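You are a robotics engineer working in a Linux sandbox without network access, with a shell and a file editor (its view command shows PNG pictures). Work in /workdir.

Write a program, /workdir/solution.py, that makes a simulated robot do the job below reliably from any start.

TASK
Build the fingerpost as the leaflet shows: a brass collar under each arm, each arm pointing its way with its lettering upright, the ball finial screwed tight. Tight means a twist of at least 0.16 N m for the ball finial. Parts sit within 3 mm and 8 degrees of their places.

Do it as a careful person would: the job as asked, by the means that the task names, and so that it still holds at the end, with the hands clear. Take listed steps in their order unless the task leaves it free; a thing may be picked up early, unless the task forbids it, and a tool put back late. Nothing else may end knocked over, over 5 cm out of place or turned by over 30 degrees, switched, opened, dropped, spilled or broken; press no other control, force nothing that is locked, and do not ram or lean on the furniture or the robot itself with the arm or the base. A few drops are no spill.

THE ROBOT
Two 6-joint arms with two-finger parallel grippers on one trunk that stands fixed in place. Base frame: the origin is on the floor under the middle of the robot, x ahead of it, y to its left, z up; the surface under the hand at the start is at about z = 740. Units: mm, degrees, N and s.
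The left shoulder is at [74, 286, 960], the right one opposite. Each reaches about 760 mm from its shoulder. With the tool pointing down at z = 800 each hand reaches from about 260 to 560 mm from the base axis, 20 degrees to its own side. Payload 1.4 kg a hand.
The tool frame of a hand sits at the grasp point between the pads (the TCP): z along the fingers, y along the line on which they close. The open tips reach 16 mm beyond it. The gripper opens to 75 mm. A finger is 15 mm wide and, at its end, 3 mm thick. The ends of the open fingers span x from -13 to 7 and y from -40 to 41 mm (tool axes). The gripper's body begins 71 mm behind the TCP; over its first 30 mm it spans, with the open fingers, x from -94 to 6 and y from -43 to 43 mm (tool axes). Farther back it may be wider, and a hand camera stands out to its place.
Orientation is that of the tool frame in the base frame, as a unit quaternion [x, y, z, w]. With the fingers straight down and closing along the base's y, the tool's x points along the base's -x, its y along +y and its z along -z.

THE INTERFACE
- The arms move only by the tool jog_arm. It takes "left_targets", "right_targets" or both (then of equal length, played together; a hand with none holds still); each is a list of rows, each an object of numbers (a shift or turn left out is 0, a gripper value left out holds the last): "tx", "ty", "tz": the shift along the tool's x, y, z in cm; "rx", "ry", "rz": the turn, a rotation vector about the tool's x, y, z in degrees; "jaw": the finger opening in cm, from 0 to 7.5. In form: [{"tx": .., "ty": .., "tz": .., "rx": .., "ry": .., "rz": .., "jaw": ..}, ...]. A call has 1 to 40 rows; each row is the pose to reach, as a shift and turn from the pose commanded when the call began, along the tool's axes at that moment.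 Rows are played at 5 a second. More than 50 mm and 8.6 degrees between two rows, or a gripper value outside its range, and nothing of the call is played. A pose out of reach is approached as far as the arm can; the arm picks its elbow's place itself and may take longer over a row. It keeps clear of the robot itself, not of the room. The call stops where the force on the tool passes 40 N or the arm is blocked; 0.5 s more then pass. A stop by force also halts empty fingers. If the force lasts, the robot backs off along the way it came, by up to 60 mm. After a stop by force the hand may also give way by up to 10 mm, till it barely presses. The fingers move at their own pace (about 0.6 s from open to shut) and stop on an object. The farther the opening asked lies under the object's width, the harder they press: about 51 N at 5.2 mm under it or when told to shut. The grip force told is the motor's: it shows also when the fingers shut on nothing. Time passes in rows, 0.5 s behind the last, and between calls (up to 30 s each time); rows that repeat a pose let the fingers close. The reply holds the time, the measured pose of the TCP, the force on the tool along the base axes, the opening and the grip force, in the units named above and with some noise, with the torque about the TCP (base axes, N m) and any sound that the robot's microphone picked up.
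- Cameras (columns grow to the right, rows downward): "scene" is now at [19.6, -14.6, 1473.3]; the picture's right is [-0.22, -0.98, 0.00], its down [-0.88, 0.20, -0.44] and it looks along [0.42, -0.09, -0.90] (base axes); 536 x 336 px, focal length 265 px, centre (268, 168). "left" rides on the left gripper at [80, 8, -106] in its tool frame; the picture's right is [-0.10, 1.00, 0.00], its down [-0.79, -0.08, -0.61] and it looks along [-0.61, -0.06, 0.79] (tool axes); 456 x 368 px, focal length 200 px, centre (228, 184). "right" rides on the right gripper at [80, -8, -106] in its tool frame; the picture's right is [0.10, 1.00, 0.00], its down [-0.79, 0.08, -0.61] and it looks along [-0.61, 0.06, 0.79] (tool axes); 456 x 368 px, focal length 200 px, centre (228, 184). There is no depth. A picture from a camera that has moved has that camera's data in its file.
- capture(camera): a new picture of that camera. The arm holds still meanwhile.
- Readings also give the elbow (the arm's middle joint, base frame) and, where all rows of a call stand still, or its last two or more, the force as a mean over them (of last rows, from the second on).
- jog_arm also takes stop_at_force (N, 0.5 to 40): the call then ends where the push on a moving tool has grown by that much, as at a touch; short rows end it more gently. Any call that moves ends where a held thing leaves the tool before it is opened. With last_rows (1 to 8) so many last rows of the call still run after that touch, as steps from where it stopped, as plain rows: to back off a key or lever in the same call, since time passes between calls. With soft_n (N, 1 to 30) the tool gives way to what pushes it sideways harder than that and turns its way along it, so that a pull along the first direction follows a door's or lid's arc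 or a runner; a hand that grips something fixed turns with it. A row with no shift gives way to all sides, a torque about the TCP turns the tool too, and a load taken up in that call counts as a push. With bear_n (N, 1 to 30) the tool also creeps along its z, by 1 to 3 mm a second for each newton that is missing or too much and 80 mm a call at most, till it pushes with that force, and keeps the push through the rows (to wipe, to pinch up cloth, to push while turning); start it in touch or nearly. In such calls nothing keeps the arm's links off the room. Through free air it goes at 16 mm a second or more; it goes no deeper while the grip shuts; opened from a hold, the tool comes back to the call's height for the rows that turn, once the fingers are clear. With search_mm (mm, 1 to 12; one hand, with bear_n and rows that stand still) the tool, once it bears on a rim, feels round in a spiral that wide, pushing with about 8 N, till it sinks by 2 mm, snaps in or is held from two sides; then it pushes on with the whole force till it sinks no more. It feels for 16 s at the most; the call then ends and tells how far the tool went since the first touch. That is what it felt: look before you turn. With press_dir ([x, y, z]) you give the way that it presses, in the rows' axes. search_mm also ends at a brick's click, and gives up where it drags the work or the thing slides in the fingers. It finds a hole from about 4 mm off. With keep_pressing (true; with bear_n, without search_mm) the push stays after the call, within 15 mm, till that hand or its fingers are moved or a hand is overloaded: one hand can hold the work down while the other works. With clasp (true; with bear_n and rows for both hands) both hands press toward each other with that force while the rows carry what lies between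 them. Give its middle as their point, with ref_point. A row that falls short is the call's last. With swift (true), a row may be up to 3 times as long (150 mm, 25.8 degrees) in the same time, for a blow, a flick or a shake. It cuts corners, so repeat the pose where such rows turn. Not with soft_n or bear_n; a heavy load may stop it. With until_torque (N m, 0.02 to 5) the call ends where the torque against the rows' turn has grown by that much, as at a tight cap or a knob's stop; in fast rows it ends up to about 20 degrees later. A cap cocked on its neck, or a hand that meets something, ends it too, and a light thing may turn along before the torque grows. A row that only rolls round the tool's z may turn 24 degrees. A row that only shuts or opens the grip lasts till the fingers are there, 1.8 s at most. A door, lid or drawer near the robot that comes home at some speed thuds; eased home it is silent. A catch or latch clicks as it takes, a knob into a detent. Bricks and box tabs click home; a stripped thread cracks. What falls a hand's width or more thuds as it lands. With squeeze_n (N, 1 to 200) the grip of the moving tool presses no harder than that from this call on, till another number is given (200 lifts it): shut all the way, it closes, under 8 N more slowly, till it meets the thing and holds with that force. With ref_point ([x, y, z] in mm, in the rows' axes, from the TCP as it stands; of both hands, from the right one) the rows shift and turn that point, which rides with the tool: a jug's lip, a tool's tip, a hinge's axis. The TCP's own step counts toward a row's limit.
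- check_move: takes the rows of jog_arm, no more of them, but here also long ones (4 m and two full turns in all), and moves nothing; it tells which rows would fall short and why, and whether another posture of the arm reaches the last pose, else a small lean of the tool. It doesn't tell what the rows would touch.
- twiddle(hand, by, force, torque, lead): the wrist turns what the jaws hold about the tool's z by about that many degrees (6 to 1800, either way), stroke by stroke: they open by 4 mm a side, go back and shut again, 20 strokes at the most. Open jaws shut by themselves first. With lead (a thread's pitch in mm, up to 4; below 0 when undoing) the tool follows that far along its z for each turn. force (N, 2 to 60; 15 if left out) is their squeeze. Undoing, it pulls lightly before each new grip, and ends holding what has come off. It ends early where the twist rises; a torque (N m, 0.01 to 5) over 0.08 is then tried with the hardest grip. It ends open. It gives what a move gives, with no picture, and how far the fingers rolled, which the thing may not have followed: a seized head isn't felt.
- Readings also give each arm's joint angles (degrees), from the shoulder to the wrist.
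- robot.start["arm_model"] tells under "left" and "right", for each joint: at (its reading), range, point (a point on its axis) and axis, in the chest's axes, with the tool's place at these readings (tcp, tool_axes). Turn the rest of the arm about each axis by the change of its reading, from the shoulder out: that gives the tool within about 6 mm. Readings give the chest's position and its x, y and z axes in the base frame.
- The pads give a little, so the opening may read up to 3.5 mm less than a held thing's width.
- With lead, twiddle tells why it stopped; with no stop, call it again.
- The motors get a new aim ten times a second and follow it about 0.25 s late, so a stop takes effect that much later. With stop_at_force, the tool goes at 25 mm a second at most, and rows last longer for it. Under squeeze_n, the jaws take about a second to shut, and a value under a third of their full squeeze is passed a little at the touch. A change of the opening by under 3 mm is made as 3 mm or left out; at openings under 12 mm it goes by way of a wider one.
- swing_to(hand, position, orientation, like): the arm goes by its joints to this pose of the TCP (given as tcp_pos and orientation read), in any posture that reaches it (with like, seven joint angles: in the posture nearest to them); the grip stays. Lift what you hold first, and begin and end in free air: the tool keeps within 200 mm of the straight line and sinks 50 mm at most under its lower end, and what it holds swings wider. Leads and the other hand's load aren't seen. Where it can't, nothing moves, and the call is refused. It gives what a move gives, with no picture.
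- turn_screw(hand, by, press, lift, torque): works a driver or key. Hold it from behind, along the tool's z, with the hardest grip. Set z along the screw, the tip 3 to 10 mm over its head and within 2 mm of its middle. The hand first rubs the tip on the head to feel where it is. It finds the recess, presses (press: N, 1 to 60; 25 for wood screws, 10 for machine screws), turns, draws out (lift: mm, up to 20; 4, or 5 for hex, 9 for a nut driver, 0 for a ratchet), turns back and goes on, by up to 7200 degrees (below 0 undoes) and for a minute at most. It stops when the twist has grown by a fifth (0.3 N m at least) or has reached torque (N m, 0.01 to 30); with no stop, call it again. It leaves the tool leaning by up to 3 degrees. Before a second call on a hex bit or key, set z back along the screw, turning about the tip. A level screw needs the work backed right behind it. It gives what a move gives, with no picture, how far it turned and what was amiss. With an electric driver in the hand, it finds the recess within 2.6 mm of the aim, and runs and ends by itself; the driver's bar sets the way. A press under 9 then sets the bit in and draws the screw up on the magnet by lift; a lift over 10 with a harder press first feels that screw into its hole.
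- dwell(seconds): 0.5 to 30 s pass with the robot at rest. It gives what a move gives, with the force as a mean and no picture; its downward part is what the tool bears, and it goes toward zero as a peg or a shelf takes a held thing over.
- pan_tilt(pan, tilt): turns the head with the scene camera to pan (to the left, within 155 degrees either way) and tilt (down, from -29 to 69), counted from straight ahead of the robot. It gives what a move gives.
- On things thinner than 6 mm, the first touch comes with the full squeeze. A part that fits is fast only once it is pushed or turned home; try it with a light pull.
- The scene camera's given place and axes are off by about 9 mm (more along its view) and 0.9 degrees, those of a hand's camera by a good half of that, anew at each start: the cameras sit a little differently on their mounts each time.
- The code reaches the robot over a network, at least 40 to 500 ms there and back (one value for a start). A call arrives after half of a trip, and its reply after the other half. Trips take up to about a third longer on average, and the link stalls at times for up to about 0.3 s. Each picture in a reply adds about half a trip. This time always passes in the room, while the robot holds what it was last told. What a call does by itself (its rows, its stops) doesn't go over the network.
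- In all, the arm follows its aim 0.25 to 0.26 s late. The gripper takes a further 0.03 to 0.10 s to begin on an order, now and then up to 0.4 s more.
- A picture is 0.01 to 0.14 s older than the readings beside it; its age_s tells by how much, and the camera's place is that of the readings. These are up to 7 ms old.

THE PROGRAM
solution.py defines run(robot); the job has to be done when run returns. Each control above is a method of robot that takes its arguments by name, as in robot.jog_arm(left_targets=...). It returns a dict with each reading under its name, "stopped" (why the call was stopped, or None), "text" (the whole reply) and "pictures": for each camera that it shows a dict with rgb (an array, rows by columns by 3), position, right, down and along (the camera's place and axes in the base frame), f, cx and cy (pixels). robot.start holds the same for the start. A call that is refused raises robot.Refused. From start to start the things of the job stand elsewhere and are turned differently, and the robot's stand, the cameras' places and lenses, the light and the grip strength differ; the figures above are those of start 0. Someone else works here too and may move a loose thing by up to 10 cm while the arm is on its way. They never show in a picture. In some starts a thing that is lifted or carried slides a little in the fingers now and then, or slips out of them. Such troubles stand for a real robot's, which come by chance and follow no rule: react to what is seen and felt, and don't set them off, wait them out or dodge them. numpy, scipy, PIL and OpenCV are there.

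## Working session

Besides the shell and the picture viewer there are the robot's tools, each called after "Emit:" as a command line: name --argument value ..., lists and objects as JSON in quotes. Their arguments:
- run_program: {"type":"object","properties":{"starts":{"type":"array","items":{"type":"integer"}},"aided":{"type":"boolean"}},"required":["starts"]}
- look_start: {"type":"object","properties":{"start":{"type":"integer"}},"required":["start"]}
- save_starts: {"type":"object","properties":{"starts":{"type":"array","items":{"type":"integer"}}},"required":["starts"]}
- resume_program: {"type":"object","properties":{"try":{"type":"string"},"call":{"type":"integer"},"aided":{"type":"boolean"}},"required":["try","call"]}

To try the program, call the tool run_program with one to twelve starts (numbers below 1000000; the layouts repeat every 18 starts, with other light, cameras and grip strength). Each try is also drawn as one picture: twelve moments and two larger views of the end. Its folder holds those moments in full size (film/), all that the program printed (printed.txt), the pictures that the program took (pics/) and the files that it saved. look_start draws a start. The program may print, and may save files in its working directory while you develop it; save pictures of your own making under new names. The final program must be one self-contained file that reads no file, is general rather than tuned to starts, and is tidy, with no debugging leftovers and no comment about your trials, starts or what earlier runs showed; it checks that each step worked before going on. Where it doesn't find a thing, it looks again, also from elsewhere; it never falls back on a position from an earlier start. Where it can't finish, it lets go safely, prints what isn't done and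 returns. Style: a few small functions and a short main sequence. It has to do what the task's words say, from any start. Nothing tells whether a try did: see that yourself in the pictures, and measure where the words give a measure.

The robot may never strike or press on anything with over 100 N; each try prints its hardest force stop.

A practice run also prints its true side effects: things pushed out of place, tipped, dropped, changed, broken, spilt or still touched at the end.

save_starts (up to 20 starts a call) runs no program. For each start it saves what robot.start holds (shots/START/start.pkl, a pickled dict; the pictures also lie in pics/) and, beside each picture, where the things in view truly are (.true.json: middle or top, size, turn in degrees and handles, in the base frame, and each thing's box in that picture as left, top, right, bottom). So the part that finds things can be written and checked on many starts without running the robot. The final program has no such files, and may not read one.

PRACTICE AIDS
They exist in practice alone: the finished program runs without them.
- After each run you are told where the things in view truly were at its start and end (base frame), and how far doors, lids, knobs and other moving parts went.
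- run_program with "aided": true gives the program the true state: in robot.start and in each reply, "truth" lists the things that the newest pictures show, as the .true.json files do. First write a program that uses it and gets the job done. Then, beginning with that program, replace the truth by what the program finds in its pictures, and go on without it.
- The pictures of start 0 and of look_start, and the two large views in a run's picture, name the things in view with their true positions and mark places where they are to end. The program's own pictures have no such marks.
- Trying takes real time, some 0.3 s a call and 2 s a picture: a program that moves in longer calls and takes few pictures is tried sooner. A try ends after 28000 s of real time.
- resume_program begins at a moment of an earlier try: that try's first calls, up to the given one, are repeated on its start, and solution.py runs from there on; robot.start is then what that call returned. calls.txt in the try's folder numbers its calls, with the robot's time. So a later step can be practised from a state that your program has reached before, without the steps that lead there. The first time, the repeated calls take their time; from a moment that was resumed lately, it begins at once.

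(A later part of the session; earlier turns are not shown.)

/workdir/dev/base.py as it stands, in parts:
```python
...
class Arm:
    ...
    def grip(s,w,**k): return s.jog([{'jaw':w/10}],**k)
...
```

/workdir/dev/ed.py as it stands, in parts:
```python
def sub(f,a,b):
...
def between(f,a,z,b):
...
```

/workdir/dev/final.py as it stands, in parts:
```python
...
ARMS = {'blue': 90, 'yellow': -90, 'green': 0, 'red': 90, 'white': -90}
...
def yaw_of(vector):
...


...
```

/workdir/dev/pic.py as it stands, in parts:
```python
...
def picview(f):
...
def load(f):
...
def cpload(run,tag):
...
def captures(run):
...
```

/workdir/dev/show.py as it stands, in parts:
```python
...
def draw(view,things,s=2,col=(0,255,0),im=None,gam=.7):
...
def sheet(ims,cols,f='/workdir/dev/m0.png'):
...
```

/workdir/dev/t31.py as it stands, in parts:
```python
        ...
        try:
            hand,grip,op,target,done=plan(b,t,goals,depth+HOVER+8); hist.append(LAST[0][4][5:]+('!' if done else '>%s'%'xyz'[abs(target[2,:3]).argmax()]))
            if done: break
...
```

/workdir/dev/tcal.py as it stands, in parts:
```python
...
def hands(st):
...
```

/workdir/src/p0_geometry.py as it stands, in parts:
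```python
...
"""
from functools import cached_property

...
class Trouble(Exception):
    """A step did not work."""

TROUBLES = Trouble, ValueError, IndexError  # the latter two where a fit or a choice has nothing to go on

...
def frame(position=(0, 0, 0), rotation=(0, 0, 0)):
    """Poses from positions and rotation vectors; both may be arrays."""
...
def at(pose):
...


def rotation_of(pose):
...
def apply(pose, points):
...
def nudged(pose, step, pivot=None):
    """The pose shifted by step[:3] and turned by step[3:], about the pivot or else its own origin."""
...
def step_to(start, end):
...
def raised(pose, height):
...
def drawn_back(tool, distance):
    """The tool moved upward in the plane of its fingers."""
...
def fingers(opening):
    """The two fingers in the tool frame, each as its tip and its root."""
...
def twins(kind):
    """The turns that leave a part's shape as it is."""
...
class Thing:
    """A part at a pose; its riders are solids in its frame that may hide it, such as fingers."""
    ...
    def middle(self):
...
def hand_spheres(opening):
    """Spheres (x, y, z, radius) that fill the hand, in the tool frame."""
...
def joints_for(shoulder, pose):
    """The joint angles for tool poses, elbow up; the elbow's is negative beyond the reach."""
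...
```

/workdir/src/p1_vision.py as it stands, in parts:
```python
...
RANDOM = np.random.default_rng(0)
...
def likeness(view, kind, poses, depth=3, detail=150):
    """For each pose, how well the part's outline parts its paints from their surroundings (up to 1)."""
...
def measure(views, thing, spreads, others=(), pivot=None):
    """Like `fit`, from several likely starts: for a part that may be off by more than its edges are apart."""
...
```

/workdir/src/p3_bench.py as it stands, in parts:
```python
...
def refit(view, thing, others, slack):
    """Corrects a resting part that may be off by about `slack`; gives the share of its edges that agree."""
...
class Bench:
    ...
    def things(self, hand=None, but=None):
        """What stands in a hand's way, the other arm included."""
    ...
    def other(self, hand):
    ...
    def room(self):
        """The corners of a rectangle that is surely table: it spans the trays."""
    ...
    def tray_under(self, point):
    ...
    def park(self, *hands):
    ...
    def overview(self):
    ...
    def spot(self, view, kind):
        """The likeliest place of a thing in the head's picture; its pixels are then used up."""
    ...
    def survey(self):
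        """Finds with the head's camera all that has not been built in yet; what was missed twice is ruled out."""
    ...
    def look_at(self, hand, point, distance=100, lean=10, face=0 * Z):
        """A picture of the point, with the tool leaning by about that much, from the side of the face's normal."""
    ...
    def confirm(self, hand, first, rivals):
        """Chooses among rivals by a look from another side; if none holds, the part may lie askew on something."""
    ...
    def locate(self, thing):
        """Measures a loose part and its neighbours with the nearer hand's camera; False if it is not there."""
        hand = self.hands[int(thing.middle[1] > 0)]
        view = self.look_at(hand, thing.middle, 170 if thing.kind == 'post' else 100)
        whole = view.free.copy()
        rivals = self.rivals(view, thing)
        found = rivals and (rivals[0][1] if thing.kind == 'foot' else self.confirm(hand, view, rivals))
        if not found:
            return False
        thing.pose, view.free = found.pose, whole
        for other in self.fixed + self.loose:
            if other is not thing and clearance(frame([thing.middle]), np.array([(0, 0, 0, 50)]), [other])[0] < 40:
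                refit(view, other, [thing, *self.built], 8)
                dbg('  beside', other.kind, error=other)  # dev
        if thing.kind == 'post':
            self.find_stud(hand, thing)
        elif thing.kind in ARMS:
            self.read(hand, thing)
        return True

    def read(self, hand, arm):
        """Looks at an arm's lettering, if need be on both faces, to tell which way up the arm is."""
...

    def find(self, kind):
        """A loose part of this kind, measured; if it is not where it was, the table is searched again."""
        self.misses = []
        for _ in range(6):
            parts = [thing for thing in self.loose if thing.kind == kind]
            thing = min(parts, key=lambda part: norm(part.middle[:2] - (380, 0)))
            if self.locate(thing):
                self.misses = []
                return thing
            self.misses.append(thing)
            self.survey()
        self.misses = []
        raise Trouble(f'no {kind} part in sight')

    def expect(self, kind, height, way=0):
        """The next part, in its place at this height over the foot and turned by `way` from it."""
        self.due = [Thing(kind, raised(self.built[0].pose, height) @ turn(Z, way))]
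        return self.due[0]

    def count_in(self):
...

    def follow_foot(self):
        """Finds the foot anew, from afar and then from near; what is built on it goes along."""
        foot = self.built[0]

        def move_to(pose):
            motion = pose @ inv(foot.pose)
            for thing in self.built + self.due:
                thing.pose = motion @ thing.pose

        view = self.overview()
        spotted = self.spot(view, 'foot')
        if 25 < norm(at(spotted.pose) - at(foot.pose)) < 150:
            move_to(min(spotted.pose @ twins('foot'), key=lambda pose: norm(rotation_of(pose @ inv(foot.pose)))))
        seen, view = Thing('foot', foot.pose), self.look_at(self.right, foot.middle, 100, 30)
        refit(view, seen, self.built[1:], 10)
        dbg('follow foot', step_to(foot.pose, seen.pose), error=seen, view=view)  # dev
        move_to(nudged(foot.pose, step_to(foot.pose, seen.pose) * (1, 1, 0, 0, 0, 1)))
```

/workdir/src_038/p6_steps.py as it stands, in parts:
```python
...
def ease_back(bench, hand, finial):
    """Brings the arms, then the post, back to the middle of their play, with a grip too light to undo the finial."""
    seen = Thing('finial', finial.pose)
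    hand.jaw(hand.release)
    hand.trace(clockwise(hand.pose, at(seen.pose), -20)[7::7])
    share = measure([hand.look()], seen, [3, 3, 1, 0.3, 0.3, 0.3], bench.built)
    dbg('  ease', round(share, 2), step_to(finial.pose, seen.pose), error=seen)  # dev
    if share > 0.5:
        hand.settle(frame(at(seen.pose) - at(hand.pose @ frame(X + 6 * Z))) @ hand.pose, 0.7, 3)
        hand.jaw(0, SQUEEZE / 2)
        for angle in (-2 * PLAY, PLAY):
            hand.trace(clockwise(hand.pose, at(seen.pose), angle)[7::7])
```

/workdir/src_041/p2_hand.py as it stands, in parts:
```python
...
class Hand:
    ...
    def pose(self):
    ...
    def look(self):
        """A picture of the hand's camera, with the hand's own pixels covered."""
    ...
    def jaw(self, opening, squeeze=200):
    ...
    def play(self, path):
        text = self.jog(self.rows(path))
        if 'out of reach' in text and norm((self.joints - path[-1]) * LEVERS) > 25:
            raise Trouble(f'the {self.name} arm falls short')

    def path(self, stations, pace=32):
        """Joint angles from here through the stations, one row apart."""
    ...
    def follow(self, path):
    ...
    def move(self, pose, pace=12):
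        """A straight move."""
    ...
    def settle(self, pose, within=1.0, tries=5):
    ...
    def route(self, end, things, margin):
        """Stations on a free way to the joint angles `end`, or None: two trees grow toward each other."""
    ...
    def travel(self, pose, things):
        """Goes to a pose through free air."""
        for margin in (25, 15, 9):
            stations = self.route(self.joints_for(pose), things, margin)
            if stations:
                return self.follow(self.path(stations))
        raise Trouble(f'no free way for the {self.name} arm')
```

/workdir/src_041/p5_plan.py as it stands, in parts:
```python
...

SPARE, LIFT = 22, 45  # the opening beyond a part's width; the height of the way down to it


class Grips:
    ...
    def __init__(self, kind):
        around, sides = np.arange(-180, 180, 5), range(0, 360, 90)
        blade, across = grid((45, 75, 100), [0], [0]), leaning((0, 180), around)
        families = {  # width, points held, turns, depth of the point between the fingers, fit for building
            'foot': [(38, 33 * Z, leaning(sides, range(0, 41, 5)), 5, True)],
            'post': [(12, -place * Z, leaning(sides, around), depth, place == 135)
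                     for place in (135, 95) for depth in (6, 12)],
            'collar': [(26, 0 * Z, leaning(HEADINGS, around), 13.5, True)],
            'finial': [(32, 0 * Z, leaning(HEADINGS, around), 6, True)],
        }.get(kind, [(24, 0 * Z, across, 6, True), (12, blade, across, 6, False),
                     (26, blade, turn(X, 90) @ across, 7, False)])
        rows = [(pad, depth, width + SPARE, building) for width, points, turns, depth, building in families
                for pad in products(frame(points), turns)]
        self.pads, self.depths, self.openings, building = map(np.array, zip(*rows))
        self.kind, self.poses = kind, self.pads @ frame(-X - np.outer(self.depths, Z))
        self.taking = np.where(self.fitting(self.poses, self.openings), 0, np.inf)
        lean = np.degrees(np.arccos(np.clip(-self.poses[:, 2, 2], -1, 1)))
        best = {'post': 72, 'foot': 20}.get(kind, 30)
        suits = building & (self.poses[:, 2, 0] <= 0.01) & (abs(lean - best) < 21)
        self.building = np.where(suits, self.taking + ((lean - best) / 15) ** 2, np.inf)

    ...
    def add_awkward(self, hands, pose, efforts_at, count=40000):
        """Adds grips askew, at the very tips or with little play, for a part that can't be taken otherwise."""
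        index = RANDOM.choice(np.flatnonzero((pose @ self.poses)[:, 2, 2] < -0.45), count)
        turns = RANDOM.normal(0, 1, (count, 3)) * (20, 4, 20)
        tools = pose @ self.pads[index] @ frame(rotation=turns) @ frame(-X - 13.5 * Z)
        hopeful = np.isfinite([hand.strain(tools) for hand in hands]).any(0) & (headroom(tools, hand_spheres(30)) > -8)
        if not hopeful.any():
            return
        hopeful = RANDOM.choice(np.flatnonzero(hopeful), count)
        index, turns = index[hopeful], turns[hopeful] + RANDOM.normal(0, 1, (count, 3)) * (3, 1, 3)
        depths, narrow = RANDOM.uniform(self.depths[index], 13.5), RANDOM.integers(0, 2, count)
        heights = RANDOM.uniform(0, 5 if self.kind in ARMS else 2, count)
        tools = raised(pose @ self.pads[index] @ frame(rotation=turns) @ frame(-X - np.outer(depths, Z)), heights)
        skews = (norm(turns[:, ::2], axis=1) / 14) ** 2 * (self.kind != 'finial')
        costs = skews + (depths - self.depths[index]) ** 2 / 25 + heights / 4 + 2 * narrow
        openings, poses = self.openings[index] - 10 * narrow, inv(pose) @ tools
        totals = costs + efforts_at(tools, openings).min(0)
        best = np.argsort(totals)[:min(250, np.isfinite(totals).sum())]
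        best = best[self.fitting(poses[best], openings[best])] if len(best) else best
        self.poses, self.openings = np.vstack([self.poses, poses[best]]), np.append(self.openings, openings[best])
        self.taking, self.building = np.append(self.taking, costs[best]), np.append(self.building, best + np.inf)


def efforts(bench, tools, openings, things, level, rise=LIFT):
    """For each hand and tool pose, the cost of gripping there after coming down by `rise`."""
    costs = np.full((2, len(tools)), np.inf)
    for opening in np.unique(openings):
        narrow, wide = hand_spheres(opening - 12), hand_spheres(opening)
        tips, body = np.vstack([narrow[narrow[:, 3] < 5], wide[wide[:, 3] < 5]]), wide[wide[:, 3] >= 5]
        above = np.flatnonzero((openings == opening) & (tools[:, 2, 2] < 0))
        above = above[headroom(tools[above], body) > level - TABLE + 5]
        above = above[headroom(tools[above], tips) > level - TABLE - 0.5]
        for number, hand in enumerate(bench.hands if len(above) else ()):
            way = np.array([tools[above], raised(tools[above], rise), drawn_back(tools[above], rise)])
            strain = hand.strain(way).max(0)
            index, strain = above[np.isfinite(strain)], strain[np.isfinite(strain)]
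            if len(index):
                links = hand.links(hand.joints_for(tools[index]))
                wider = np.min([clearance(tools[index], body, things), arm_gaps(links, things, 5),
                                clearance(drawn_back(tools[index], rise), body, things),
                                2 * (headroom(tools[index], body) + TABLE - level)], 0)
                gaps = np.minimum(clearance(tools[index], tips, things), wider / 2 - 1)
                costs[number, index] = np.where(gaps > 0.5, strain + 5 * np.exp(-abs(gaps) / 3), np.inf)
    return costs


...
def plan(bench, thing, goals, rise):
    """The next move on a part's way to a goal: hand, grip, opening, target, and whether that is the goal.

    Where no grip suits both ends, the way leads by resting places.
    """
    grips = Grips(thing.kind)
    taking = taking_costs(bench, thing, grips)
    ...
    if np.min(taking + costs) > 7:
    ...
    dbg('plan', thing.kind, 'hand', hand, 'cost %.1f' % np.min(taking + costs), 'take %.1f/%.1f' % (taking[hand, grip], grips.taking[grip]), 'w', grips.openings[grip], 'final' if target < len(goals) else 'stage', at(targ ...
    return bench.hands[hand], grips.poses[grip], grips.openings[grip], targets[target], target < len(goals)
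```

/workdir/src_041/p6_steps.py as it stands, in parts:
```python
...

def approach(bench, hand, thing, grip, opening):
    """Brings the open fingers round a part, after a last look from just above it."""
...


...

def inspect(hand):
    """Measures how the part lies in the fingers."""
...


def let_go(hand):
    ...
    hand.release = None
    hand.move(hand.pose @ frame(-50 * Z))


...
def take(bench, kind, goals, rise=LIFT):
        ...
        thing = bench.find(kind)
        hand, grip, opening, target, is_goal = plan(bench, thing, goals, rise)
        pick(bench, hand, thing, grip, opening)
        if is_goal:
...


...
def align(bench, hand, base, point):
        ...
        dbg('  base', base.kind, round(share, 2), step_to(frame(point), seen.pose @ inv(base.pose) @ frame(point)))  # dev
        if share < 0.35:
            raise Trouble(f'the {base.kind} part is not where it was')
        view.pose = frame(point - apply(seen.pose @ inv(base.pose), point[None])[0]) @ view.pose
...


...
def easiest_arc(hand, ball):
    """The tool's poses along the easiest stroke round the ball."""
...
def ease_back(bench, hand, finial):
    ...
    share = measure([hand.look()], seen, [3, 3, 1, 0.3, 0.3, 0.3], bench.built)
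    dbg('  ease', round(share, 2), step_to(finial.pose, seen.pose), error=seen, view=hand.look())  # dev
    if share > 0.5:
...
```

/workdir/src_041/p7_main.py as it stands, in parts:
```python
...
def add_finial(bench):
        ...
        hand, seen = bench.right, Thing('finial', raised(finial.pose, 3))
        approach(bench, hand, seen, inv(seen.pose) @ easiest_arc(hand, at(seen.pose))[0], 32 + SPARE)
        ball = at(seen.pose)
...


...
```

```bash
cd /workdir/dev; cat > t36.py <<'E'
from pic import *
import builtins; builtins.dbg=lambda *a,**k:0
from p3_bench import *
import p3_bench
rng=np.random.default_rng(1); R=[]; ims=[]
fs=sorted(glob.glob('/workdir/runs/041_start*/d/*confirm.pkl')+glob.glob('/workdir/runs/038_start*/d/*confirm.pkl'))
fs=[f for f in fs if '041_start118' not in f][int(sys.argv[1])::2]
for f in fs:
    d=load(f); t=d['thing']; T=d['truth']; v=d['view']
    tr=[u for u in T if u.kind=='tray']; same=[u for u in T if u.kind==t.kind]
    if not tr or not same: continue
    tr=min(tr,key=lambda u:norm(u.middle-t.middle)); u=min(same,key=lambda u:norm(u.middle-t.middle))
    if norm(u.middle-t.middle)>10: continue
    loc=apply(inv(tr.pose),u.middle[None])[0]; dist=np.array([160,115])-abs(loc[:2]); ax=np.argmin(dist)
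    if abs(dist[ax])>45 or dist.min()<-45: continue
    off=t.middle-u.middle
    g=Thing('tray',nudged(tr.pose,np.r_[off[:2]+rng.normal(0,6,2),0,0,0,rng.normal(0,1)]))
    e0=(apply(inv(g.pose),t.middle[None])[0]-loc)[ax]
    share=eval(sys.argv[2])
    e1=(apply(inv(g.pose),t.middle[None])[0]-loc)[ax]
    R.append((e0,e1,share))
    if abs(e1)>3 and len(ims)<6: ims.append(cv2.resize(draw(v,[g,t],2),None,fx=.47,fy=.47,interpolation=cv2.INTER_AREA)); print(f[14:],round(e0,1),round(e1,1),round(share,2))
R=np.array(R); print(len(R),'before',np.percentile(abs(R[:,0]),[50,75,90,100]),'after',np.percentile(abs(R[:,1]),[50,75,90,100]),'share',np.percentile(R[:,2],[10,25,50,75]).round(2).tolist())
if ims and sys.argv[1]=='0': sheet(ims,3)
E
export OMP_NUM_THREADS=1; time (python t36.py 0 'refit(v,g,[t],8)' > o0.txt & python t36.py 1 'refit(v,g,[t],8)' > o1.txt; wait); cat o0.txt o1.txt
```

```text
038_start12/d/0259_confirm.pkl 7.3 4.9 0.76
038_start13/d/0339_confirm.pkl 3.5 3.5 0.71
038_start13/d/0558_confirm.pkl -3.1 -3.2 0.62
038_start14/d/0332_confirm.pkl 4.7 3.5 0.81
038_start16/d/0623_confirm.pkl -10.2 -7.4 0.68
038_start17/d/0238_confirm.pkl 16.4 16.4 0.26
27 before [ 3.6  7.2 11.4 16.4] after [ 3.5  6.5  9.8 16.4] share [0.5, 0.59, 0.68, 0.76]
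038_start1/d/0324_confirm.pkl 7.9 6.9 0.73
038_start12/d/0575_confirm.pkl 3.8 3.8 0.55
038_start13/d/0575_confirm.pkl -3.1 -3.4 0.74
038_start14/d/0375_confirm.pkl 4.8 9.8 0.66
038_start14/d/0664_confirm.pkl 0.2 8.0 0.72
038_start16/d/0218_confirm.pkl 10.8 8.3 0.67
35 before [ 3.1  5.6 10.2 13.7] after [ 3.7  5.9  8.7 13.7] share [0.52, 0.63, 0.72, 0.78]
real	0m19.106s
user	0m18.915s
sys	0m1.403s
```

View /workdir/dev/m0.png

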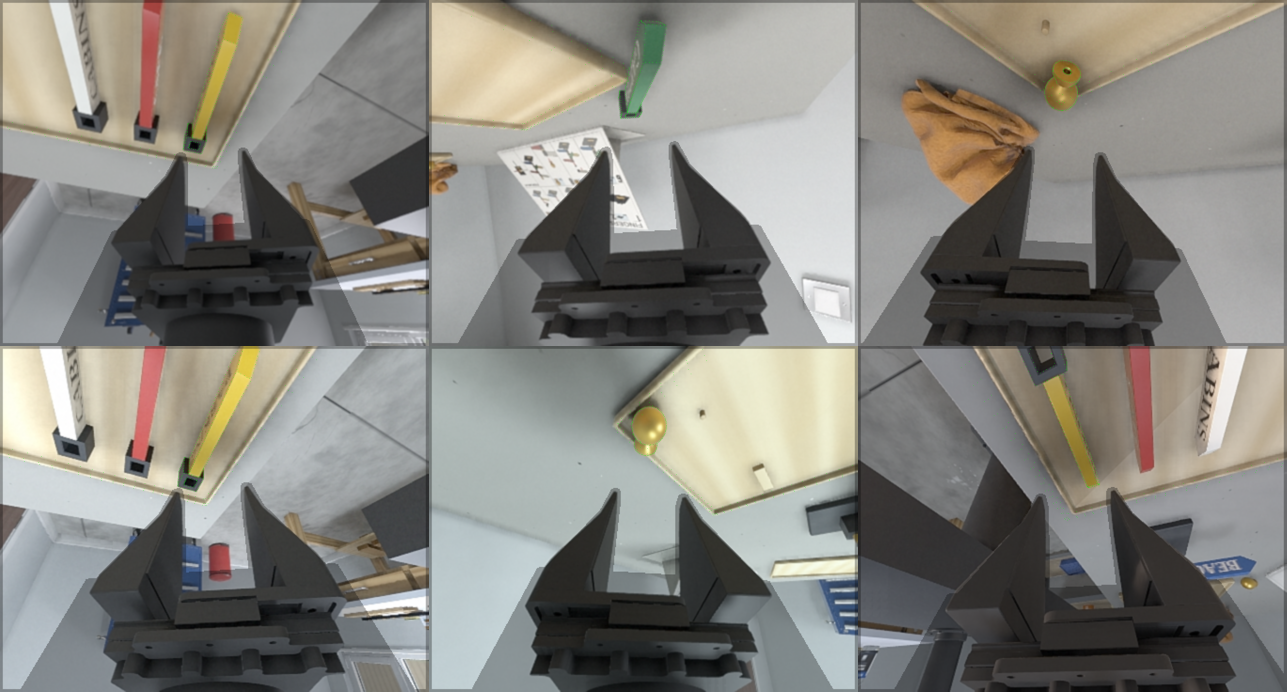

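```bash
cd /workdir/dev; export OMP_NUM_THREADS=1; for x in 'measure([v],g,[5,5,0.3,0.1,0.1,1],[t],t.middle)' 'measure([v],g,[5,5,1.5,0.4,0.4,1.5],[t],t.middle)'; do time (python t36.py 0 "$x" > o0.txt & python t36.py 1 "$x" > o1.txt; wait); cat o0.txt o1.txt; done
```

```text
038_start5/d/0388_confirm.pkl 1.2 4.7 0.52
27 before [ 3.6  7.2 11.4 16.4] after [0.7 1.3 2.3 4.7] share [0.6, 0.71, 0.79, 0.85]
038_start16/d/0218_confirm.pkl 10.8 9.2 0.79
038_start5/d/0128_confirm.pkl 9.4 -3.7 0.76
041_start113/d/0115_confirm.pkl -3.0 -5.0 0.77
041_start113/d/0611_confirm.pkl -1.6 3.3 0.8
041_start117/d/0189_confirm.pkl 5.6 7.3 0.69
041_start119/d/0218_confirm.pkl 0.7 -6.2 0.71
35 before [ 3.1  5.6 10.2 13.7] after [1.2 2.5 5.  9.2] share [0.65, 0.7, 0.78, 0.84]
038_start5/d/0388_confirm.pkl 1.2 4.8 0.56
27 before [ 3.6  7.2 11.4 16.4] after [0.7 1.8 2.2 4.8] share [0.66, 0.74, 0.79, 0.86]
041_start113/d/0115_confirm.pkl -3.0 -5.5 0.82
041_start113/d/0336_confirm.pkl 8.4 4.6 0.71
041_start119/d/0218_confirm.pkl 0.7 -5.4 0.73
041_start119/d/0357_confirm.pkl 13.0 3.9 0.74
35 before [ 3.1  5.6 10.2 13.7] after [0.9 2.2 3.4 5.5] share [0.67, 0.73, 0.8, 0.85]
real	0m23.480s
user	0m32.167s
sys	0m1.774s

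real	0m22.175s
user	0m32.700s
sys	0m1.801s
```

```bash
cd /workdir/dev; python - <<'E'
from ed import *
# tray measured at the part
sub('p3_bench.py','''                refit(view, other, [thing, *self.built], 8)
''','''                if other.kind == 'tray':
                    measure([view], other, [5, 5, 0.3, 0.1, 0.1, 1], [thing, *self.built], thing.middle)
                else:
                    refit(view, other, [thing, *self.built], 8)
''')
# sweep
between('p3_bench.py','    def find(self, kind):','    def expect(','''    def find(self, kind):
        """A loose part of this kind, measured. If it is not where it was, the head searches, and then the hands."""
        self.misses = []
        for attempt in range(9):
            parts = [thing for thing in self.loose if thing.kind == kind]
            thing = min(parts, key=lambda part: norm(part.middle[:2] - (380, 0)))
            if attempt > 4:
                place = np.clip(RANDOM.normal((400, 0), (90, 220)), self.room[0] + 40, self.room[1] - 60)
                thing.pose = frame((*(place - thing.middle[:2]), 0)) @ thing.pose
            if self.locate(thing):
                self.misses = []
                return thing
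            if attempt < 4:
                self.misses.append(thing)
                self.survey()
        self.misses = []
        raise Trouble(f'no {kind} part in sight')

''')
s=open('/workdir/src/p3_bench.py').read(); i=s.index('    def follow_foot(self):')
open('/workdir/src/p3_bench.py','w').write(s[:i]+'''    def follow_foot(self):
        """Looks from near whether the foot is where it was or where the head sees it; what is built goes along."""
        foot, spotted = self.built[0], self.spot(self.overview(), 'foot')
        motions = [np.eye(4)]
        if 15 < norm(at(spotted.pose) - at(foot.pose)) < 150:
            motions.append(min(spotted.pose @ twins('foot') @ inv(foot.pose), key=lambda move: norm(rotation_of(move))))
        versions = [[Thing(thing.kind, motion @ thing.pose) for thing in self.built] for motion in motions]
        self.loose += versions[-1]  # in the way until the next survey
        view = self.look_at(self.right, (foot.middle + versions[-1][0].middle) / 2, 100, 30)
        shares = [refit(view, version[0], version[1:], 10) for version in versions]
        seen = versions[np.argmax(shares)][0]
        dbg('follow foot', np.round(shares, 2).tolist(), step_to(foot.pose, seen.pose), error=seen, view=view)  # dev
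        if max(shares) > 0.6:
            motion = nudged(foot.pose, step_to(foot.pose, seen.pose) * (1, 1, 0, 0, 0, 1)) @ inv(foot.pose)
            for thing in self.built + self.due:
                thing.pose = motion @ thing.pose
''')
# falling short
sub('p0_geometry.py','''TROUBLES = Trouble,''','''class FallsShort(Trouble):
    """An arm did not get to the end of its way."""


TROUBLES = Trouble,''')
sub('p0_geometry.py','from functools import cached_property','from collections import namedtuple\nfrom contextlib import suppress\nfrom functools import cached_property')
sub('p2_hand.py',"raise Trouble(f'the {self.name} arm falls short')","raise FallsShort(f'the {self.name} arm falls short')")
sub('p2_hand.py','''        for margin in (25, 15, 9):
            stations = self.route(self.joints_for(pose), things, margin)
            if stations:
                return self.follow(self.path(stations))
''','''        for margin in (25, 19, 14, 9):
            stations = self.route(self.joints_for(pose), things, margin)
            if stations:
                with suppress(FallsShort):
                    return self.follow(self.path(stations))
''')
sub('p6_steps.py','''    hand.move(hand.pose @ frame(-50 * Z))
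''','''    with suppress(FallsShort):
        hand.move(hand.pose @ frame(-50 * Z))
''')
# grips
sub('p5_plan.py','''the height of the way down to it
''','''the height of the way down to it
Grip = namedtuple('Grip', 'pose width opening')  # the tool in the part's frame, and the fingers shut and open
''')
sub('p5_plan.py','''(pad, depth, width + SPARE, building)''','''(pad, depth, width, building)''')
sub('p5_plan.py','''        self.pads, self.depths, self.openings, building = map(np.array, zip(*rows))
        self.kind, self.poses = kind, self.pads @ frame(-X - np.outer(self.depths, Z))
''','''        self.pads, self.depths, self.widths, building = map(np.array, zip(*rows))
        self.kind, self.openings = kind, self.widths + SPARE
        self.poses = self.pads @ frame(-X - np.outer(self.depths, Z))
''')
sub('p5_plan.py','''        self.taking, self.building = np.append(''','''        self.widths = np.append(self.widths, self.widths[index[best]])
        self.taking, self.building = np.append(''')
sub('p5_plan.py','''        narrow, wide = hand_spheres(opening - 12), hand_spheres(opening)
        tips, body = np.vstack([narrow[narrow[:, 3] < 5], wide[wide[:, 3] < 5]]), wide[wide[:, 3] >= 5]
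''','''        wide, closing = hand_spheres(opening), np.vstack([hand_spheres(opening - gone) for gone in (0, 11, SPARE)])
        tips, body = closing[closing[:, 3] < 5], wide[wide[:, 3] >= 5]
''')
sub('p5_plan.py','hand, grip, opening, target, and','hand, grip, target, and')
sub('p5_plan.py','''    return bench.hands[hand], grips.poses[grip], grips.openings[grip], targets[target], target < len(goals)''','''    chosen = Grip(grips.poses[grip], grips.widths[grip], grips.openings[grip])
    return bench.hands[hand], chosen, targets[target], target < len(goals)''')
between('p6_steps.py','def approach(','def inspect(','''def approach(bench, hand, thing, grip):
    """Brings the open fingers round a part, after a last look from just above it."""
    bench.park(bench.other(hand))
    hand.travel(drawn_back(thing.pose @ grip.pose, LIFT), bench.things(hand))
    hand.release = grip.opening
    hand.jaw(grip.opening)
    hand.settle(drawn_back(thing.pose @ grip.pose, LIFT - 10), 3)
    seen, view = Thing(thing.kind, thing.pose), hand.look()
    share = measure([view], seen, [3.5, 3.5, 1, 0.5, 0.5, 2], bench.built, at(thing.pose @ grip.pose))
    dbg('pregrasp', thing.kind, round(share, 2), 'like %.2f' % likeness(view, thing.kind, seen.pose[None])[0], step_to(thing.pose, seen.pose), error=seen, view=view)  # dev
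    if share < 0.5:
        raise Trouble(f'the {thing.kind} part is not where it was')
    thing.pose, tool = seen.pose, seen.pose @ grip.pose
    hand.settle(drawn_back(tool, 20), 1.5)
    hand.settle(tool, 1, 3)
    dbg('  grip', step_to(hand.pose, tool), hand.force)  # dev
    if norm(at(hand.pose) - at(tool)) > 9:
        raise Trouble(f'the fingers do not get round the {thing.kind} part')


def pick(bench, hand, thing, grip):
    """Grips a part and lifts it, if the opening shows that this part, and it alone, is between the fingers."""
    approach(bench, hand, thing, grip)
    hand.jaw(0)
    if not grip.width - 6 < hand.opening < grip.width + 0.8:
        dbg('  opening', hand.opening)  # dev
        raise Trouble(f'the fingers do not shut on the {thing.kind} part')
    bench.loose.remove(thing)
    hand.held, hand.source = Thing(thing.kind, inv(grip.pose)), thing.pose
    hand.settle(raised(hand.pose, LIFT), 8, 3)
    dbg('  lifted', hand.opening, hand.force)  # dev


''')
sub('p6_steps.py','''        hand, grip, opening, target, is_goal = plan(bench, thing, goals, rise)
        pick(bench, hand, thing, grip, opening)''','''        hand, grip, target, is_goal = plan(bench, thing, goals, rise)
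        pick(bench, hand, thing, grip)''')
sub('p6_steps.py','''    if share < 0.35:
        raise Trouble(f'the {part.kind} part is not seen in the fingers')''','''    if share < 0.35 or hand.opening < 6:
        raise Trouble(f'the {part.kind} part is not seen in the fingers')''')
sub('p7_main.py','''        approach(bench, hand, seen, inv(seen.pose) @ easiest_arc(hand, at(seen.pose))[0], 32 + SPARE)''','''        approach(bench, hand, seen, Grip(inv(seen.pose) @ easiest_arc(hand, at(seen.pose))[0], 32, 32 + SPARE))''')
E
cd ..; for s in 113 114 115 116 117 119 121 123; do echo "== $s $(tail -1 runs/041_start$s/log.txt | cut -c1-60)"; grep -h "TROUBLE\|follow foot" runs/041_start$s/log.txt | cut -c1-170; done; grep -h "follow foot" runs/03[5-8]*/log.txt | cut -c1-120 | awk 'NR%3==0' | head -30
```

```text
== 113  763 1829s CHECKPOINT 0 cpu 210 
 120  248s TROUBLE fit the collar under the blue arm Trouble('the collar part is not where it was') 
 128  265s follow foot [-0.2  2.4 -0.4  0.2 -0.4 -0.2] ERR [-1.4  1.8 -0.9] 0.5
== 114  667 1410s CHECKPOINT 0 cpu 161 
== 115  709 1450s CHECKPOINT 0 cpu 174 
== 116  845 1897s CHECKPOINT 0 cpu 214 
 256  500s TROUBLE fit the yellow arm Trouble('stopped in row 4 (left hand): the held thing left the tool; the commanded pose is now the measured one') 
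 265  518s follow foot [ 2.7  1.2 -1.1  0.2  0.1 -0.4] ERR [ 2.2  0.1 -1.8] 0.5
 613 1226s TROUBLE screw the finial tight Trouble('the fingers do not get round the finial part') 
 620 1241s follow foot [-1.   2.5 -1.6  0.1 -0.5  0.3] ERR [ 1.   2.7 -2.2] 0.7
 782 1739s TROUBLE screw the finial tight Trouble('stopped in row 18 (right hand): the held thing left the tool; the commanded pose is now the measured one') 
 789 1756s follow foot [-0.   0.1 -1.9  0.2 -0.5 -0.1] ERR [ 1.   2.7 -2.6] 0.6
== 117  710 1599s CHECKPOINT 0 cpu 187 
== 119  734 1589s CHECKPOINT 0 cpu 182 
== 121  868 1791s CHECKPOINT 0 cpu 251 
 533  955s TROUBLE fit the white arm Trouble('stopped in row 5 (left hand): the held thing left the tool; the commanded pose is now the measured one') 
 541  970s follow foot [ 0.9  0.7 -0.2 -0.5 -0.2 -0.1] ERR [-1.   2.3 -0.9] 0.9
== 123  971 1939s CHECKPOINT 0 cpu 241 
 736 1315s TROUBLE screw the finial tight Trouble('stopped in row 5 (right hand): the held thing left the tool; the commanded pose is now the measured one') 
 744 1329s follow foot [ 0.1  0.3 -0.5 -0.5  0.4  0.1] ERR [-1.   0.7 -1.7] 0.5
 912 1811s TROUBLE screw the finial tight Trouble('stopped in row 16 (right hand): the held thing left the tool; the commanded pose is now the measured one') 
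 919 1825s follow foot [-0.1 -0.1 -0.5 -0.6  0.4 -0.1] ERR [-1.1  0.6 -1.7] 0.4
 290  393s follow foot 0.85 [ 0.8  3.9 -0.3 -0.  -0.7  0.6] ERR [ 0.4  1.4 -0.4] 1.0
 432  784s follow foot 0.75 [-0.1 -1.  -1.6  0.5  0.1 -0.4] ERR [ 0.5 -0.7 -1.7] 0.5
 423  675s follow foot 0.79 [ 1.   5.8 -1.1 -0.3 -0.5 -0.5] ERR [ 1.8 -1.2 -1.1] 0.6
 593  978s follow foot 0.89 [ 3.1  2.4 -1.1 -0.3 -0.5 -0.3] ERR [ 1.1 -1.1 -1.1] 0.5
 461  722s follow foot 0.78 [ 0.6 -0.6 -0.1 -0.4  0.2 -0.1] ERR [ 0.8 -2.2 -0.5] 0.7
 122  165s follow foot 0.87 [ 0.4  1.  -0.5 -0.1 -0.  -0. ] ERR [ 1.1 -1.4 -0.6] 0.5
 292  586s follow foot 0.87 [-1.6  0.9 -0.3  0.   0.3  0.2] ERR [ 1.  -1.5 -0.3] 0.7
 832 1581s follow foot 0.78 [-0.4  0.5 -0.4 -0.7 -0.3  0. ] ERR [ 0.1  0.2 -0.2] 1.5
 581 1317s follow foot 0.97 [ 1.1  0.2 -1.5 -0.2 -0.1 -0.3] ERR [ 0.4  1.4 -1.4] 0.4
 649 1525s follow foot 0.85 [ 0.1  0.2 -0.8  0.1 -0.3  0. ] ERR [-0.6  1.2 -0.7] 0.3
 295  631s follow foot 0.81 [ 0.8  0.7 -1.5 -0.   0.2  0.4] ERR [ 0.9  1.9 -1.3] 0.6
 121  225s follow foot 0.92 [ 1.7 -0.2 -0.7  0.4  0.2 -0.3] ERR [-0.8 -1.9 -0.1] 0.3
  82  147s follow foot 0.88 [ 0.4  1.5 -0.2 -0.  -0.4  0.6] ERR [ 0.5 -0.  -0.5] 0.9
 170  327s follow foot 0.88 [ 1.8  2.1 -0.8  0.2 -0.   0.1] ERR [ 0.3  1.6 -0.4] 0.3
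```

```bash
cd /workdir; for s in 116 123; do grep -E "stroke|ease|seat finial|TROUBLE screw" runs/041_start$s/log.txt | tail -14 | cut -c1-150; echo; done; for s in 113 114 115 117 119 121; do grep -E "stroke|ease|seat finial" runs/041_start$s/log.txt | tail -6 | cut -c1-150; echo; done
```

```text
 761 1668s   stroke 18 30.7 [0.09, -0.02, 0.16] [-3.4 -8.6 -5.4] [ 0.8 -2.3 -0.8  0.1  0.2  0.2] 
 766 1686s   stroke 18 30.7 [-0.06, -0.05, 0.11] [0.6 2.3 0.9] [ 1.1 -3.6 -0.4 -0.1  0.   0.2] 
 772 1705s   stroke 18 30.7 [0.02, -0.05, 0.07] [-2.1 -5.5 -2.4] [ 0.9 -3.  -0.4 -0.2  0.   0.1] 
 777 1723s   stroke 18 30.7 [0.07, 0.03, 0.23] [-1.9 -5.   0.2] [ 0.4 -2.3  0.1 -0.4  0.2  0.6] 
 782 1739s TROUBLE screw the finial tight Trouble('stopped in row 18 (right hand): the held thing left the tool; the commanded pose is now the measure
 794 1769s   seat finial 0.92 0.76 [-0.8 -2.2  2.  -0.1 -0.1 -0.3] ERR [0.4 0.3 0.8]
 805 1786s   stroke 0 54.4 [0.09, 0.01, 0.11] [-3.4 -5.2 -3. ] [ 0.7 -1.   1.5  0.7 -0.1  0.1] 
 809 1802s   stroke 18 30.7 [0.11, -0.07, 0.29] [-3.3 -6.  -0.8] [ 0.3  2.2 -0.   0.2  0.7  1.4] 
 813 1819s   stroke 21 30.4 [0.04, 0.05, 0.28] [ 0.8 -0.5 -0.5] [-0.2  1.9 -0.1  0.1  0.2  1.4] 
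 818 1836s   stroke 24 30.4 [0.05, 0.02, 0.28] [-2.4 -3.6 -1.9] [-0.6  1.6  0.3  0.5  0.6  1.7] 
 822 1853s   stroke 27 30.4 [-0.06, 0.07, 0.4] [-1.6 -2.8 -2.7] [-0.7  2.2  0.3  0.4  0.3  2. ] 
 828 1871s   stroke 27 30.4 [0.0, 0.05, 0.42] [-1.4 -3.5 -2.3] [-0.3  2.   0.3  0.4  0.9  2. ] 
 832 1874s   ease 0.91 [ 0.6 -1.7  1.5  0.   0.  -0. ] ERR [1.7 0.8 0.3]
 842 1890s   seat finial 0.87 0.77 [ 1.1 -2.8  1.4 -0.2  0.  -0.2] ERR [ 2.2 -0.4  0.3]

 878 1706s   stroke 18 30.5 [0.05, -0.01, 0.1] [-0.7 -4.6 -5.3] [ 1.2 -2.3 -0.4 -0.4  0.1 -0.1] 
 885 1724s   stroke 18 30.7 [0.08, -0.01, 0.1] [-1.6 -4.9 -3. ] [ 2.7 -2.9 -0.9  0.2  0.1  0.2] 
 892 1744s   stroke 18 30.7 [0.08, -0.07, 0.09] [-1.9 -5.2 -4.4] [ 3.  -1.9 -1.1 -0.  -0.2 -0.3] 
 897 1761s   stroke 18 30.7 [0.06, 0.01, 0.13] [-1.  -3.1 -2. ] [ 4.6 -3.5 -0.9 -0.1 -0.1  0. ] 
 902 1778s   stroke 18 30.8 [0.03, 0.0, 0.11] [-3.4 -8.6 -3.7] [ 3.8 -2.5 -0.5  0.1 -0.3 -0.2] 
 907 1795s   stroke 18 30.5 [0.05, -0.04, 0.25] [-1.  -5.7 -4.3] [ 4.6 -3.  -1.9 -0.2 -0.   0.2] 
 912 1811s TROUBLE screw the finial tight Trouble('stopped in row 16 (right hand): the held thing left the tool; the commanded pose is now the measure
 924 1837s   seat finial 0.91 0.77 [-1.7 -1.7  3.1 -0.1  0.2 -0.2] ERR [-1.  -0.1  1.5]
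 938 1863s   stroke 0 53.6 [0.08, 0.01, 0.05] [-1.3 -5.1 -2.3] [ 2.2 -1.3 -0.7  0.5  0.2  0.4] 
 943 1880s   stroke 18 30.6 [-0.03, -0.07, 0.22] [-3.8 -7.5 -5.5] [2.1 2.9 0.2 0.7 0.2 0.9] 
 949 1899s   stroke 21 30.6 [0.06, -0.01, 0.35] [-1.8 -7.  -5.2] [ 0.2  4.3 -0.1  0.8 -0.4  1.2] 
 954 1916s   stroke 21 30.4 [0.09, -0.01, 0.32] [-1.5 -5.1 -3.6] [ 2.   4.1 -0.   0.7 -0.   1.5] 
 958 1919s   ease 0.89 [ 1.9 -2.2  1.9 -0.1 -0.  -0. ] ERR [ 1.6 -0.6  0.2]
 967 1930s   seat finial 0.88 0.79 [ 1.   0.5  1.3 -0.3  0.  -0. ] ERR [-0.2  1.1 -0.4]

 734 1750s   stroke 21 30.6 [0.07, -0.03, 0.11] [-2.2 -5.8 -0.4] [1.6 0.6 0.3 0.2 0.1 0.7] 
 739 1769s   stroke 21 30.6 [0.02, 0.03, 0.31] [-3.4 -7.9 -0.4] [ 1.4  0.4  0.6 -0.4  0.1  1.4] 
 744 1787s   stroke 21 30.6 [0.03, 0.01, 0.36] [-2.3 -5.7  0. ] [0.7 0.1 0.  0.3 0.4 1.1] 
 748 1804s   stroke 21 30.6 [0.02, -0.02, 0.36] [-1.2 -4.1  0.6] [ 0.3  0.6  0.  -0.1  0.4  1.7] 
 752 1807s   ease 0.92 [ 1.6 -1.1  1.9  0.   0.   0. ] ERR [1.3 0.6 0.9]
 762 1823s   seat finial 0.78 0.75 [ 3.2 -0.3  0.7 -0.  -0.1  0. ] ERR [ 2.   1.4 -0.3]

 639 1340s   stroke 21 30.4 [-0.04, 0.0, 0.11] [ 0.5 -2.2 -0.2] [ 0.6 -0.5 -0.6  0.3  0.3  0.5] 
 643 1355s   stroke 21 30.4 [0.01, -0.04, 0.09] [-1.7 -3.8 -0.2] [ 0.7  0.5  0.3  0.2 -0.2  0.6] 
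 648 1372s   stroke 21 30.6 [0.15, 0.02, 0.35] [-0.1  0.6 -0.2] [0.6 1.5 0.7 0.2 0.1 1.3] 
 653 1389s   stroke 21 30.4 [0.07, -0.04, 0.38] [-1.6 -3.6  0.8] [ 1.2  1.6 -0.2  0.6  0.6  1.6] 
 657 1391s   ease 0.86 [2.  0.5 1.7 0.  0.  0. ] ERR [0.6 0.9 1.3]
 666 1404s   seat finial 0.77 0.79 [ 3.7 -0.2  0.7 -0.1 -0.  -0.2] ERR [2.3 0.2 0.3]

 682 1382s   stroke 18 30.5 [0.08, 0.02, 0.07] [-1.3 -3.3 -0.9] [ 0.6  1.1 -0.3  0.7 -0.1  0.4] 
 687 1399s   stroke 18 30.8 [0.08, -0.1, 0.27] [-4.7 -7.4 -4.6] [ 0.9  0.7 -0.6  0.4  0.3  1. ] 
 691 1415s   stroke 21 30.5 [-0.05, -0.08, 0.38] [-3.9 -7.8 -0.9] [ 1.7  0.6 -0.3 -0.1  0.2  1.2] 
 695 1430s   stroke 21 30.5 [-0.05, 0.09, 0.39] [3.4 3.5 1.8] [ 0.9  1.2 -0.1 -0.2  0.3  1.6] 
 699 1433s   ease 0.88 [ 0.9  1.9  1.7  0.   0.  -0. ] ERR [ 1.9  0.1 -0.1]
 708 1445s   seat finial 0.8 0.74 [ 2.3  1.   1.1 -0.1 -0.   0.2] ERR [ 2.4 -1.9 -0.7]

 681 1522s   stroke 18 30.4 [0.12, 0.01, 0.15] [-3.7 -9.1 -6. ] [-0.4  1.4 -1.1  0.4  0.4  0.3] 
 686 1540s   stroke 18 30.4 [0.06, 0.06, 0.12] [-3.6 -5.9 -3.1] [-0.1  0.2 -0.3  0.4 -0.2  0.2] 
 690 1557s   stroke 18 30.4 [0.06, 0.04, 0.36] [-2.1 -3.9 -2.5] [-0.6  0.8 -0.3 -0.4  0.4  1.5] 
 695 1574s   stroke 18 30.4 [0.1, -0.02, 0.34] [-2.6 -7.4 -4.3] [ 0.5  0.7  0.  -0.1  0.2  1.6] 
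 699 1577s   ease 0.91 [ 3.2 -1.5  2.7 -0.   0.   0. ] ERR [ 1.  -1.6  1.7]
 709 1593s   seat finial 0.83 0.74 [ 2.7 -0.3  2.4 -0.1 -0.2 -0. ] ERR [ 0.4 -0.5  1.4]

 702 1511s   stroke 18 30.7 [0.1, -0.03, 0.11] [-3.9 -7.4  0.6] [-0.7  2.   0.4  0.7  0.4  0.4] 
 706 1527s   stroke 18 30.7 [0.11, 0.05, 0.17] [-4.9 -8.6 -0.7] [-0.4  2.5 -0.6  0.7  0.1  0.8] 
 713 1547s   stroke 18 30.7 [0.12, 0.02, 0.33] [-4.6 -8.6  0.3] [2.1 3.6 0.8 0.5 0.  1.1] 
 719 1566s   stroke 18 30.7 [0.02, -0.04, 0.33] [-3.3 -7.2 -0.1] [ 1.6  3.3 -0.5  0.6 -0.1  1.4] 
 723 1568s   ease 0.95 [ 1.9  1.4  2.3 -0.   0.  -0. ] ERR [1.7 1.3 0.6]
 733 1583s   seat finial 0.83 0.69 [ 2.5  1.2  2.   0.1  0.2 -0. ] ERR [1.2 0.1 0.3]

 839 1720s   stroke 18 30.7 [-0.04, -0.04, 0.14] [-0.7 -2.8 -0.6] [ 1.5 -0.7 -0.1  0.3 -0.2  0.5] 
 844 1737s   stroke 18 30.7 [0.08, 0.06, 0.29] [-4.2 -8.9 -0.1] [-0.8  0.6 -0.4 -0.1  0.5  1.3] 
 849 1754s   stroke 21 30.7 [0.1, 0.06, 0.37] [-5.6 -8.2  0.2] [-0.5  0.3 -0.7 -0.   0.4  1.2] 
 853 1770s   stroke 21 30.7 [0.06, 0.02, 0.37] [-4.5 -5.6  0.2] [-1.4  0.6 -0.2 -0.3  0.6  1.7] 
 857 1773s   ease 0.91 [ 2.6 -0.6  1.6 -0.   0.   0. ] ERR [1.3 1.6 0.5]
 867 1786s   seat finial 0.76 0.73 [ 0.2 -0.4  2.1 -0.1 -0.1  0.1] ERR [-1.1  1.8  0.9]
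```

```bash
cd /workdir/dev; python - <<'E'
from pic import *
for s in (113,114,115,116,117,119,121,123):
    e=sorted(glob.glob('/workdir/runs/041_start%d/d/*ease.pkl'%s))[-1]; z=sorted(glob.glob('/workdir/runs/041_start%d/d/*seat.pkl'%s))[-1]
    o=[]
    for f in (e,z):
        T=pickle.load(open(f,'rb'))['truth']; o.append({t.kind:round(float(yaw_of(t.pose[:3,0]))) for t in T if t.kind in('finial','post','foot',*ARMS)})
    print(s,o)
E
python - <<'E'
import sys; sys.path.insert(0,'/workdir/dev')
from ed import *
sub('p6_steps.py',", error=seen, view=hand.look())",", error=seen)")
E
python build.py; python unused.py; awk 'length>120' final.py
```

```text
unused def runTraceback (most recent call last):
  File "<stdin>", line 6, in <module>
AttributeError: 'tuple' object has no attribute 'kind'
```

```bash
cd /workdir/dev; python - <<'E'
from pic import *
for s in (113,114,115,116,117,119,121,123):
    e=sorted(glob.glob('/workdir/runs/041_start%d/d/*ease.pkl'%s))[-1]; z=sorted(glob.glob('/workdir/runs/041_start%d/d/*seat.pkl'%s))[-1]
    o=[]
    for f in (e,z):
        T=load(f)['truth']; o.append({t.kind:round(float(yaw_of(t.pose[:3,0]))) for t in T if t.kind in('finial','post','foot',*ARMS)})
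    print(s,o)
E
```

```text
113 [{'foot': -89, 'post': 177, 'blue': -1, 'yellow': 178, 'green': -93, 'red': -3, 'white': 178, 'finial': 76}, {'foot': -89, 'post': -178, 'blue': 1, 'yellow': -179, 'green': -89, 'red': 1, 'white': -179, 'finial': 81}]
114 [{'foot': -90, 'post': 176, 'blue': -3, 'yellow': 176, 'green': -93, 'red': -4, 'white': 176, 'finial': -149}, {'foot': -90, 'post': -179, 'blue': 0, 'yellow': 180, 'green': -90, 'red': 0, 'white': -180, 'finial': -144}]
115 [{'foot': -90, 'post': 177, 'blue': -3, 'yellow': 176, 'green': -93, 'red': -4, 'white': 177, 'finial': -163}, {'foot': -90, 'post': -179, 'blue': 0, 'yellow': -180, 'green': -89, 'red': 0, 'white': -179, 'finial': -158}]
116 [{'foot': -91, 'post': 175, 'blue': -3, 'yellow': 176, 'green': -95, 'red': -4, 'white': 176, 'finial': -96}, {'foot': -91, 'post': -180, 'blue': 0, 'yellow': 180, 'green': -90, 'red': 0, 'white': -180, 'finial': -91}]
117 [{'foot': -91, 'post': 175, 'blue': -3, 'yellow': 176, 'green': -94, 'red': -4, 'white': 176, 'finial': -161}, {'foot': -91, 'post': 179, 'blue': -1, 'yellow': 179, 'green': -91, 'red': -1, 'white': 180, 'finial': -157}]
119 [{'foot': 89, 'post': 176, 'blue': 177, 'yellow': -3, 'green': 85, 'red': 176, 'white': -4, 'finial': -51}, {'foot': 89, 'post': 180, 'blue': 179, 'yellow': 0, 'green': 89, 'red': 180, 'white': 0, 'finial': -47}]
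121 [{'foot': 90, 'post': 176, 'blue': 178, 'yellow': -4, 'green': 85, 'red': 175, 'white': -5, 'finial': -116}, {'foot': 90, 'post': -180, 'blue': 180, 'yellow': 0, 'green': 90, 'red': 180, 'white': 0, 'finial': -112}]
123 [{'foot': 89, 'blue': 176, 'yellow': -5, 'green': 87, 'red': 176, 'white': -4, 'finial': 157}, {'foot': 89, 'blue': 179, 'yellow': -1, 'green': 91, 'red': -180, 'white': 0, 'finial': 161}]
```

```bash
cd /workdir/dev; sed -i 's/hand,grip,op,target,done=plan/hand,grip,target,done=plan/' t31.py; cat > t37.py <<'E'
from pic import *
import builtins; builtins.dbg=lambda *a,**k:print(*a) if a[0] in('plan','follow foot','spot') else 0
from p7_main import *
run='041_start112'; b=cpload(run,9); m,_,_=captures(run)
def ov():
    v=picview(m[272]); v.pose=frame(b.head_error)@v.pose; return v
b.overview=ov
for n in ('0274','0319','0363'):
    b.look_at=lambda *a:load('/workdir/runs/%s/d/%s_follow foot.pkl'%(run,n))['view']
    b.follow_foot(); print(at(b.built[0].pose))
b=cpload('041_start118',10); t=min([t for t in b.loose if t.kind=='collar'],key=lambda t:norm(t.middle[:2]-(334,-258))); t.pose=frame((334,-258,750))
part=b.expect('collar',BOSS+TIER+6); socket=at(b.built[0].pose)+POST_TOP*Z; rim=raised(part.pose,socket[2]+6-at(part.pose)[2])
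tray=b.tray_under(t.middle)
for dy in (0,-3,-6,-9,3,6):
    tray.pose=frame((438,-355+dy,740))
    hand,grip,target,done=plan(b,t,raised(rim,-50)@twins('collar'),80); print(dy,'closing along',(t.pose@grip.pose)[:3,1].round(2).tolist(),done,grip[1:])
E
export OMP_NUM_THREADS=1; python t37.py & python t31.py 5 14 arm,collar,finial; wait
```

```text
spot foot 0.36 [387.1 -41.9 740. ]
follow foot [0.61, 0.28] [-0.   4.5 -1.3 -0.1 -0.2  0. ]
[384.5   2.1 739.5]
spot foot 0.36 [387. -41. 740.]
follow foot [0.63, 0.28] [-0.5 -0.4 -1.1 -0.1 -0.1 -0.1]
[384.    1.7 739.5]
spot foot 0.36 [387.3 -40.8 740. ]
follow foot [0.84, 0.43] [ 2.4 -0.  -2.  -0.1 -0.  -0.3]
[386.4   1.7 739.5]
plan collar hand 0 cost 3.0 take 1.8/0.0 w 48 final [384.    0.9 930.2] q [ 16.  24. 117.  45.  24. 108.] [ 41.  24.  70.  64. -14. -31.]
0 closing along [1.0, 0.0, 0.0] True (np.int64(26), np.int64(48))
plan collar hand 0 cost 3.4 take 2.1/0.0 w 48 final [384.    0.9 930.2] q [  1.  21. 122.  35. -25. -88.] [ 41.  24.  70.  64. -14. -31.]
-3 closing along [-1.0, 0.0, 0.0] True (np.int64(26), np.int64(48))
plan collar hand 0 cost 3.4 take 2.1/0.0 w 48 final [384.    0.9 930.2] q [  1.  21. 122.  35. -25. -88.] [ 41.  24.  70.  64. -14. -31.]
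-6 closing along [-1.0, 0.0, 0.0] True (np.int64(26), np.int64(48))
plan collar hand 0 cost 2.8 take 1.5/0.0 w 48 final [384.    0.9 930.2] q [ 10.  13. 137.   4.   4.  10.] [ 41.  24.  70.  64. -14. -31.]
-9 closing along [0.0, 1.0, 0.0] True (np.int64(26), np.int64(48))
plan collar hand 0 cost 2.4 take 1.6/0.0 w 48 final [384.    0.9 930.2] q [  -2.   26.  116.   47.  -28. -108.] [48. 23. 72. 62. 21. 45.]
3 closing along [-0.97, -0.26, 0.0] True (np.int64(26), np.int64(48))
plan collar hand 1 cost 2.0 take 1.0/0.0 w 48 final [384.    0.9 930.2] q [-61.  71.  35.  38.  18.  27.] [-35.  21.  79.  54.  31.  52.]
6 closing along [1.0, 0.0, 0.0] True (np.int64(26), np.int64(48))
s13 finial foot yaw 89 rel [  49. -128.] up [-1.  0.  0.] yaw 102 9.1>x 2.4! 26s
s17 yellow foot yaw -89 rel [-58. -82.] up [0. 0. 1.] yaw -9 7.5>z 1.4! 4s
s8 white foot yaw -89 rel [-105.   84.] up [-0. -1.  0.] yaw -116 17.6>x 7.6>z 2.8! 23s
s12 white foot yaw 0 rel [161.  19.] up [-0. -1.  0.] yaw -178 19.3>x 9.8>z 2.8! 28s
s1 collar foot yaw -91 rel [-79. 156.] up [0. 1. 0.] yaw 113 3.3! 1s
s4 blue foot yaw -90 rel [  42. -129.] up [0. 0. 1.] yaw -177 7.7>z 1.2! 4s
s17 red foot yaw -89 rel [ -54. -143.] up [-0. -1.  0.] yaw -72 13.6>x 8.2>z 2.3! 19s
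s6 blue foot yaw -179 rel [185. -72.] up [ 0.  0. -1.] yaw -99 14.9>x 6.4>z 1.3! 17s
s6 finial foot yaw -179 rel [107. -29.] up [-1.  0.  0.] yaw 144 7.2>x 2.2! 29s
s3 red foot yaw 89 rel [ 88. 107.] up [-0. -1.  0.] yaw 177 19.7>x 9.7>z 1.7! 33s
s5 collar foot yaw -90 rel [ 70. -80.] up [0. 1. 0.] yaw 160 10.2>y 2.4! 12s
s3 blue foot yaw 89 rel [ 39. 108.] up [-0.  1. -0.] yaw -25 16.0>x 6.6>z 1.3! 17s
s8 finial foot yaw -89 rel [-128.   16.] up [-1.  0.  0.] yaw -119 9.6>x 2.1! 30s
s6 finial foot yaw -179 rel [87. 22.] up [-1.  0.  0.] yaw 76 7.7>z 0.3! 27s
```

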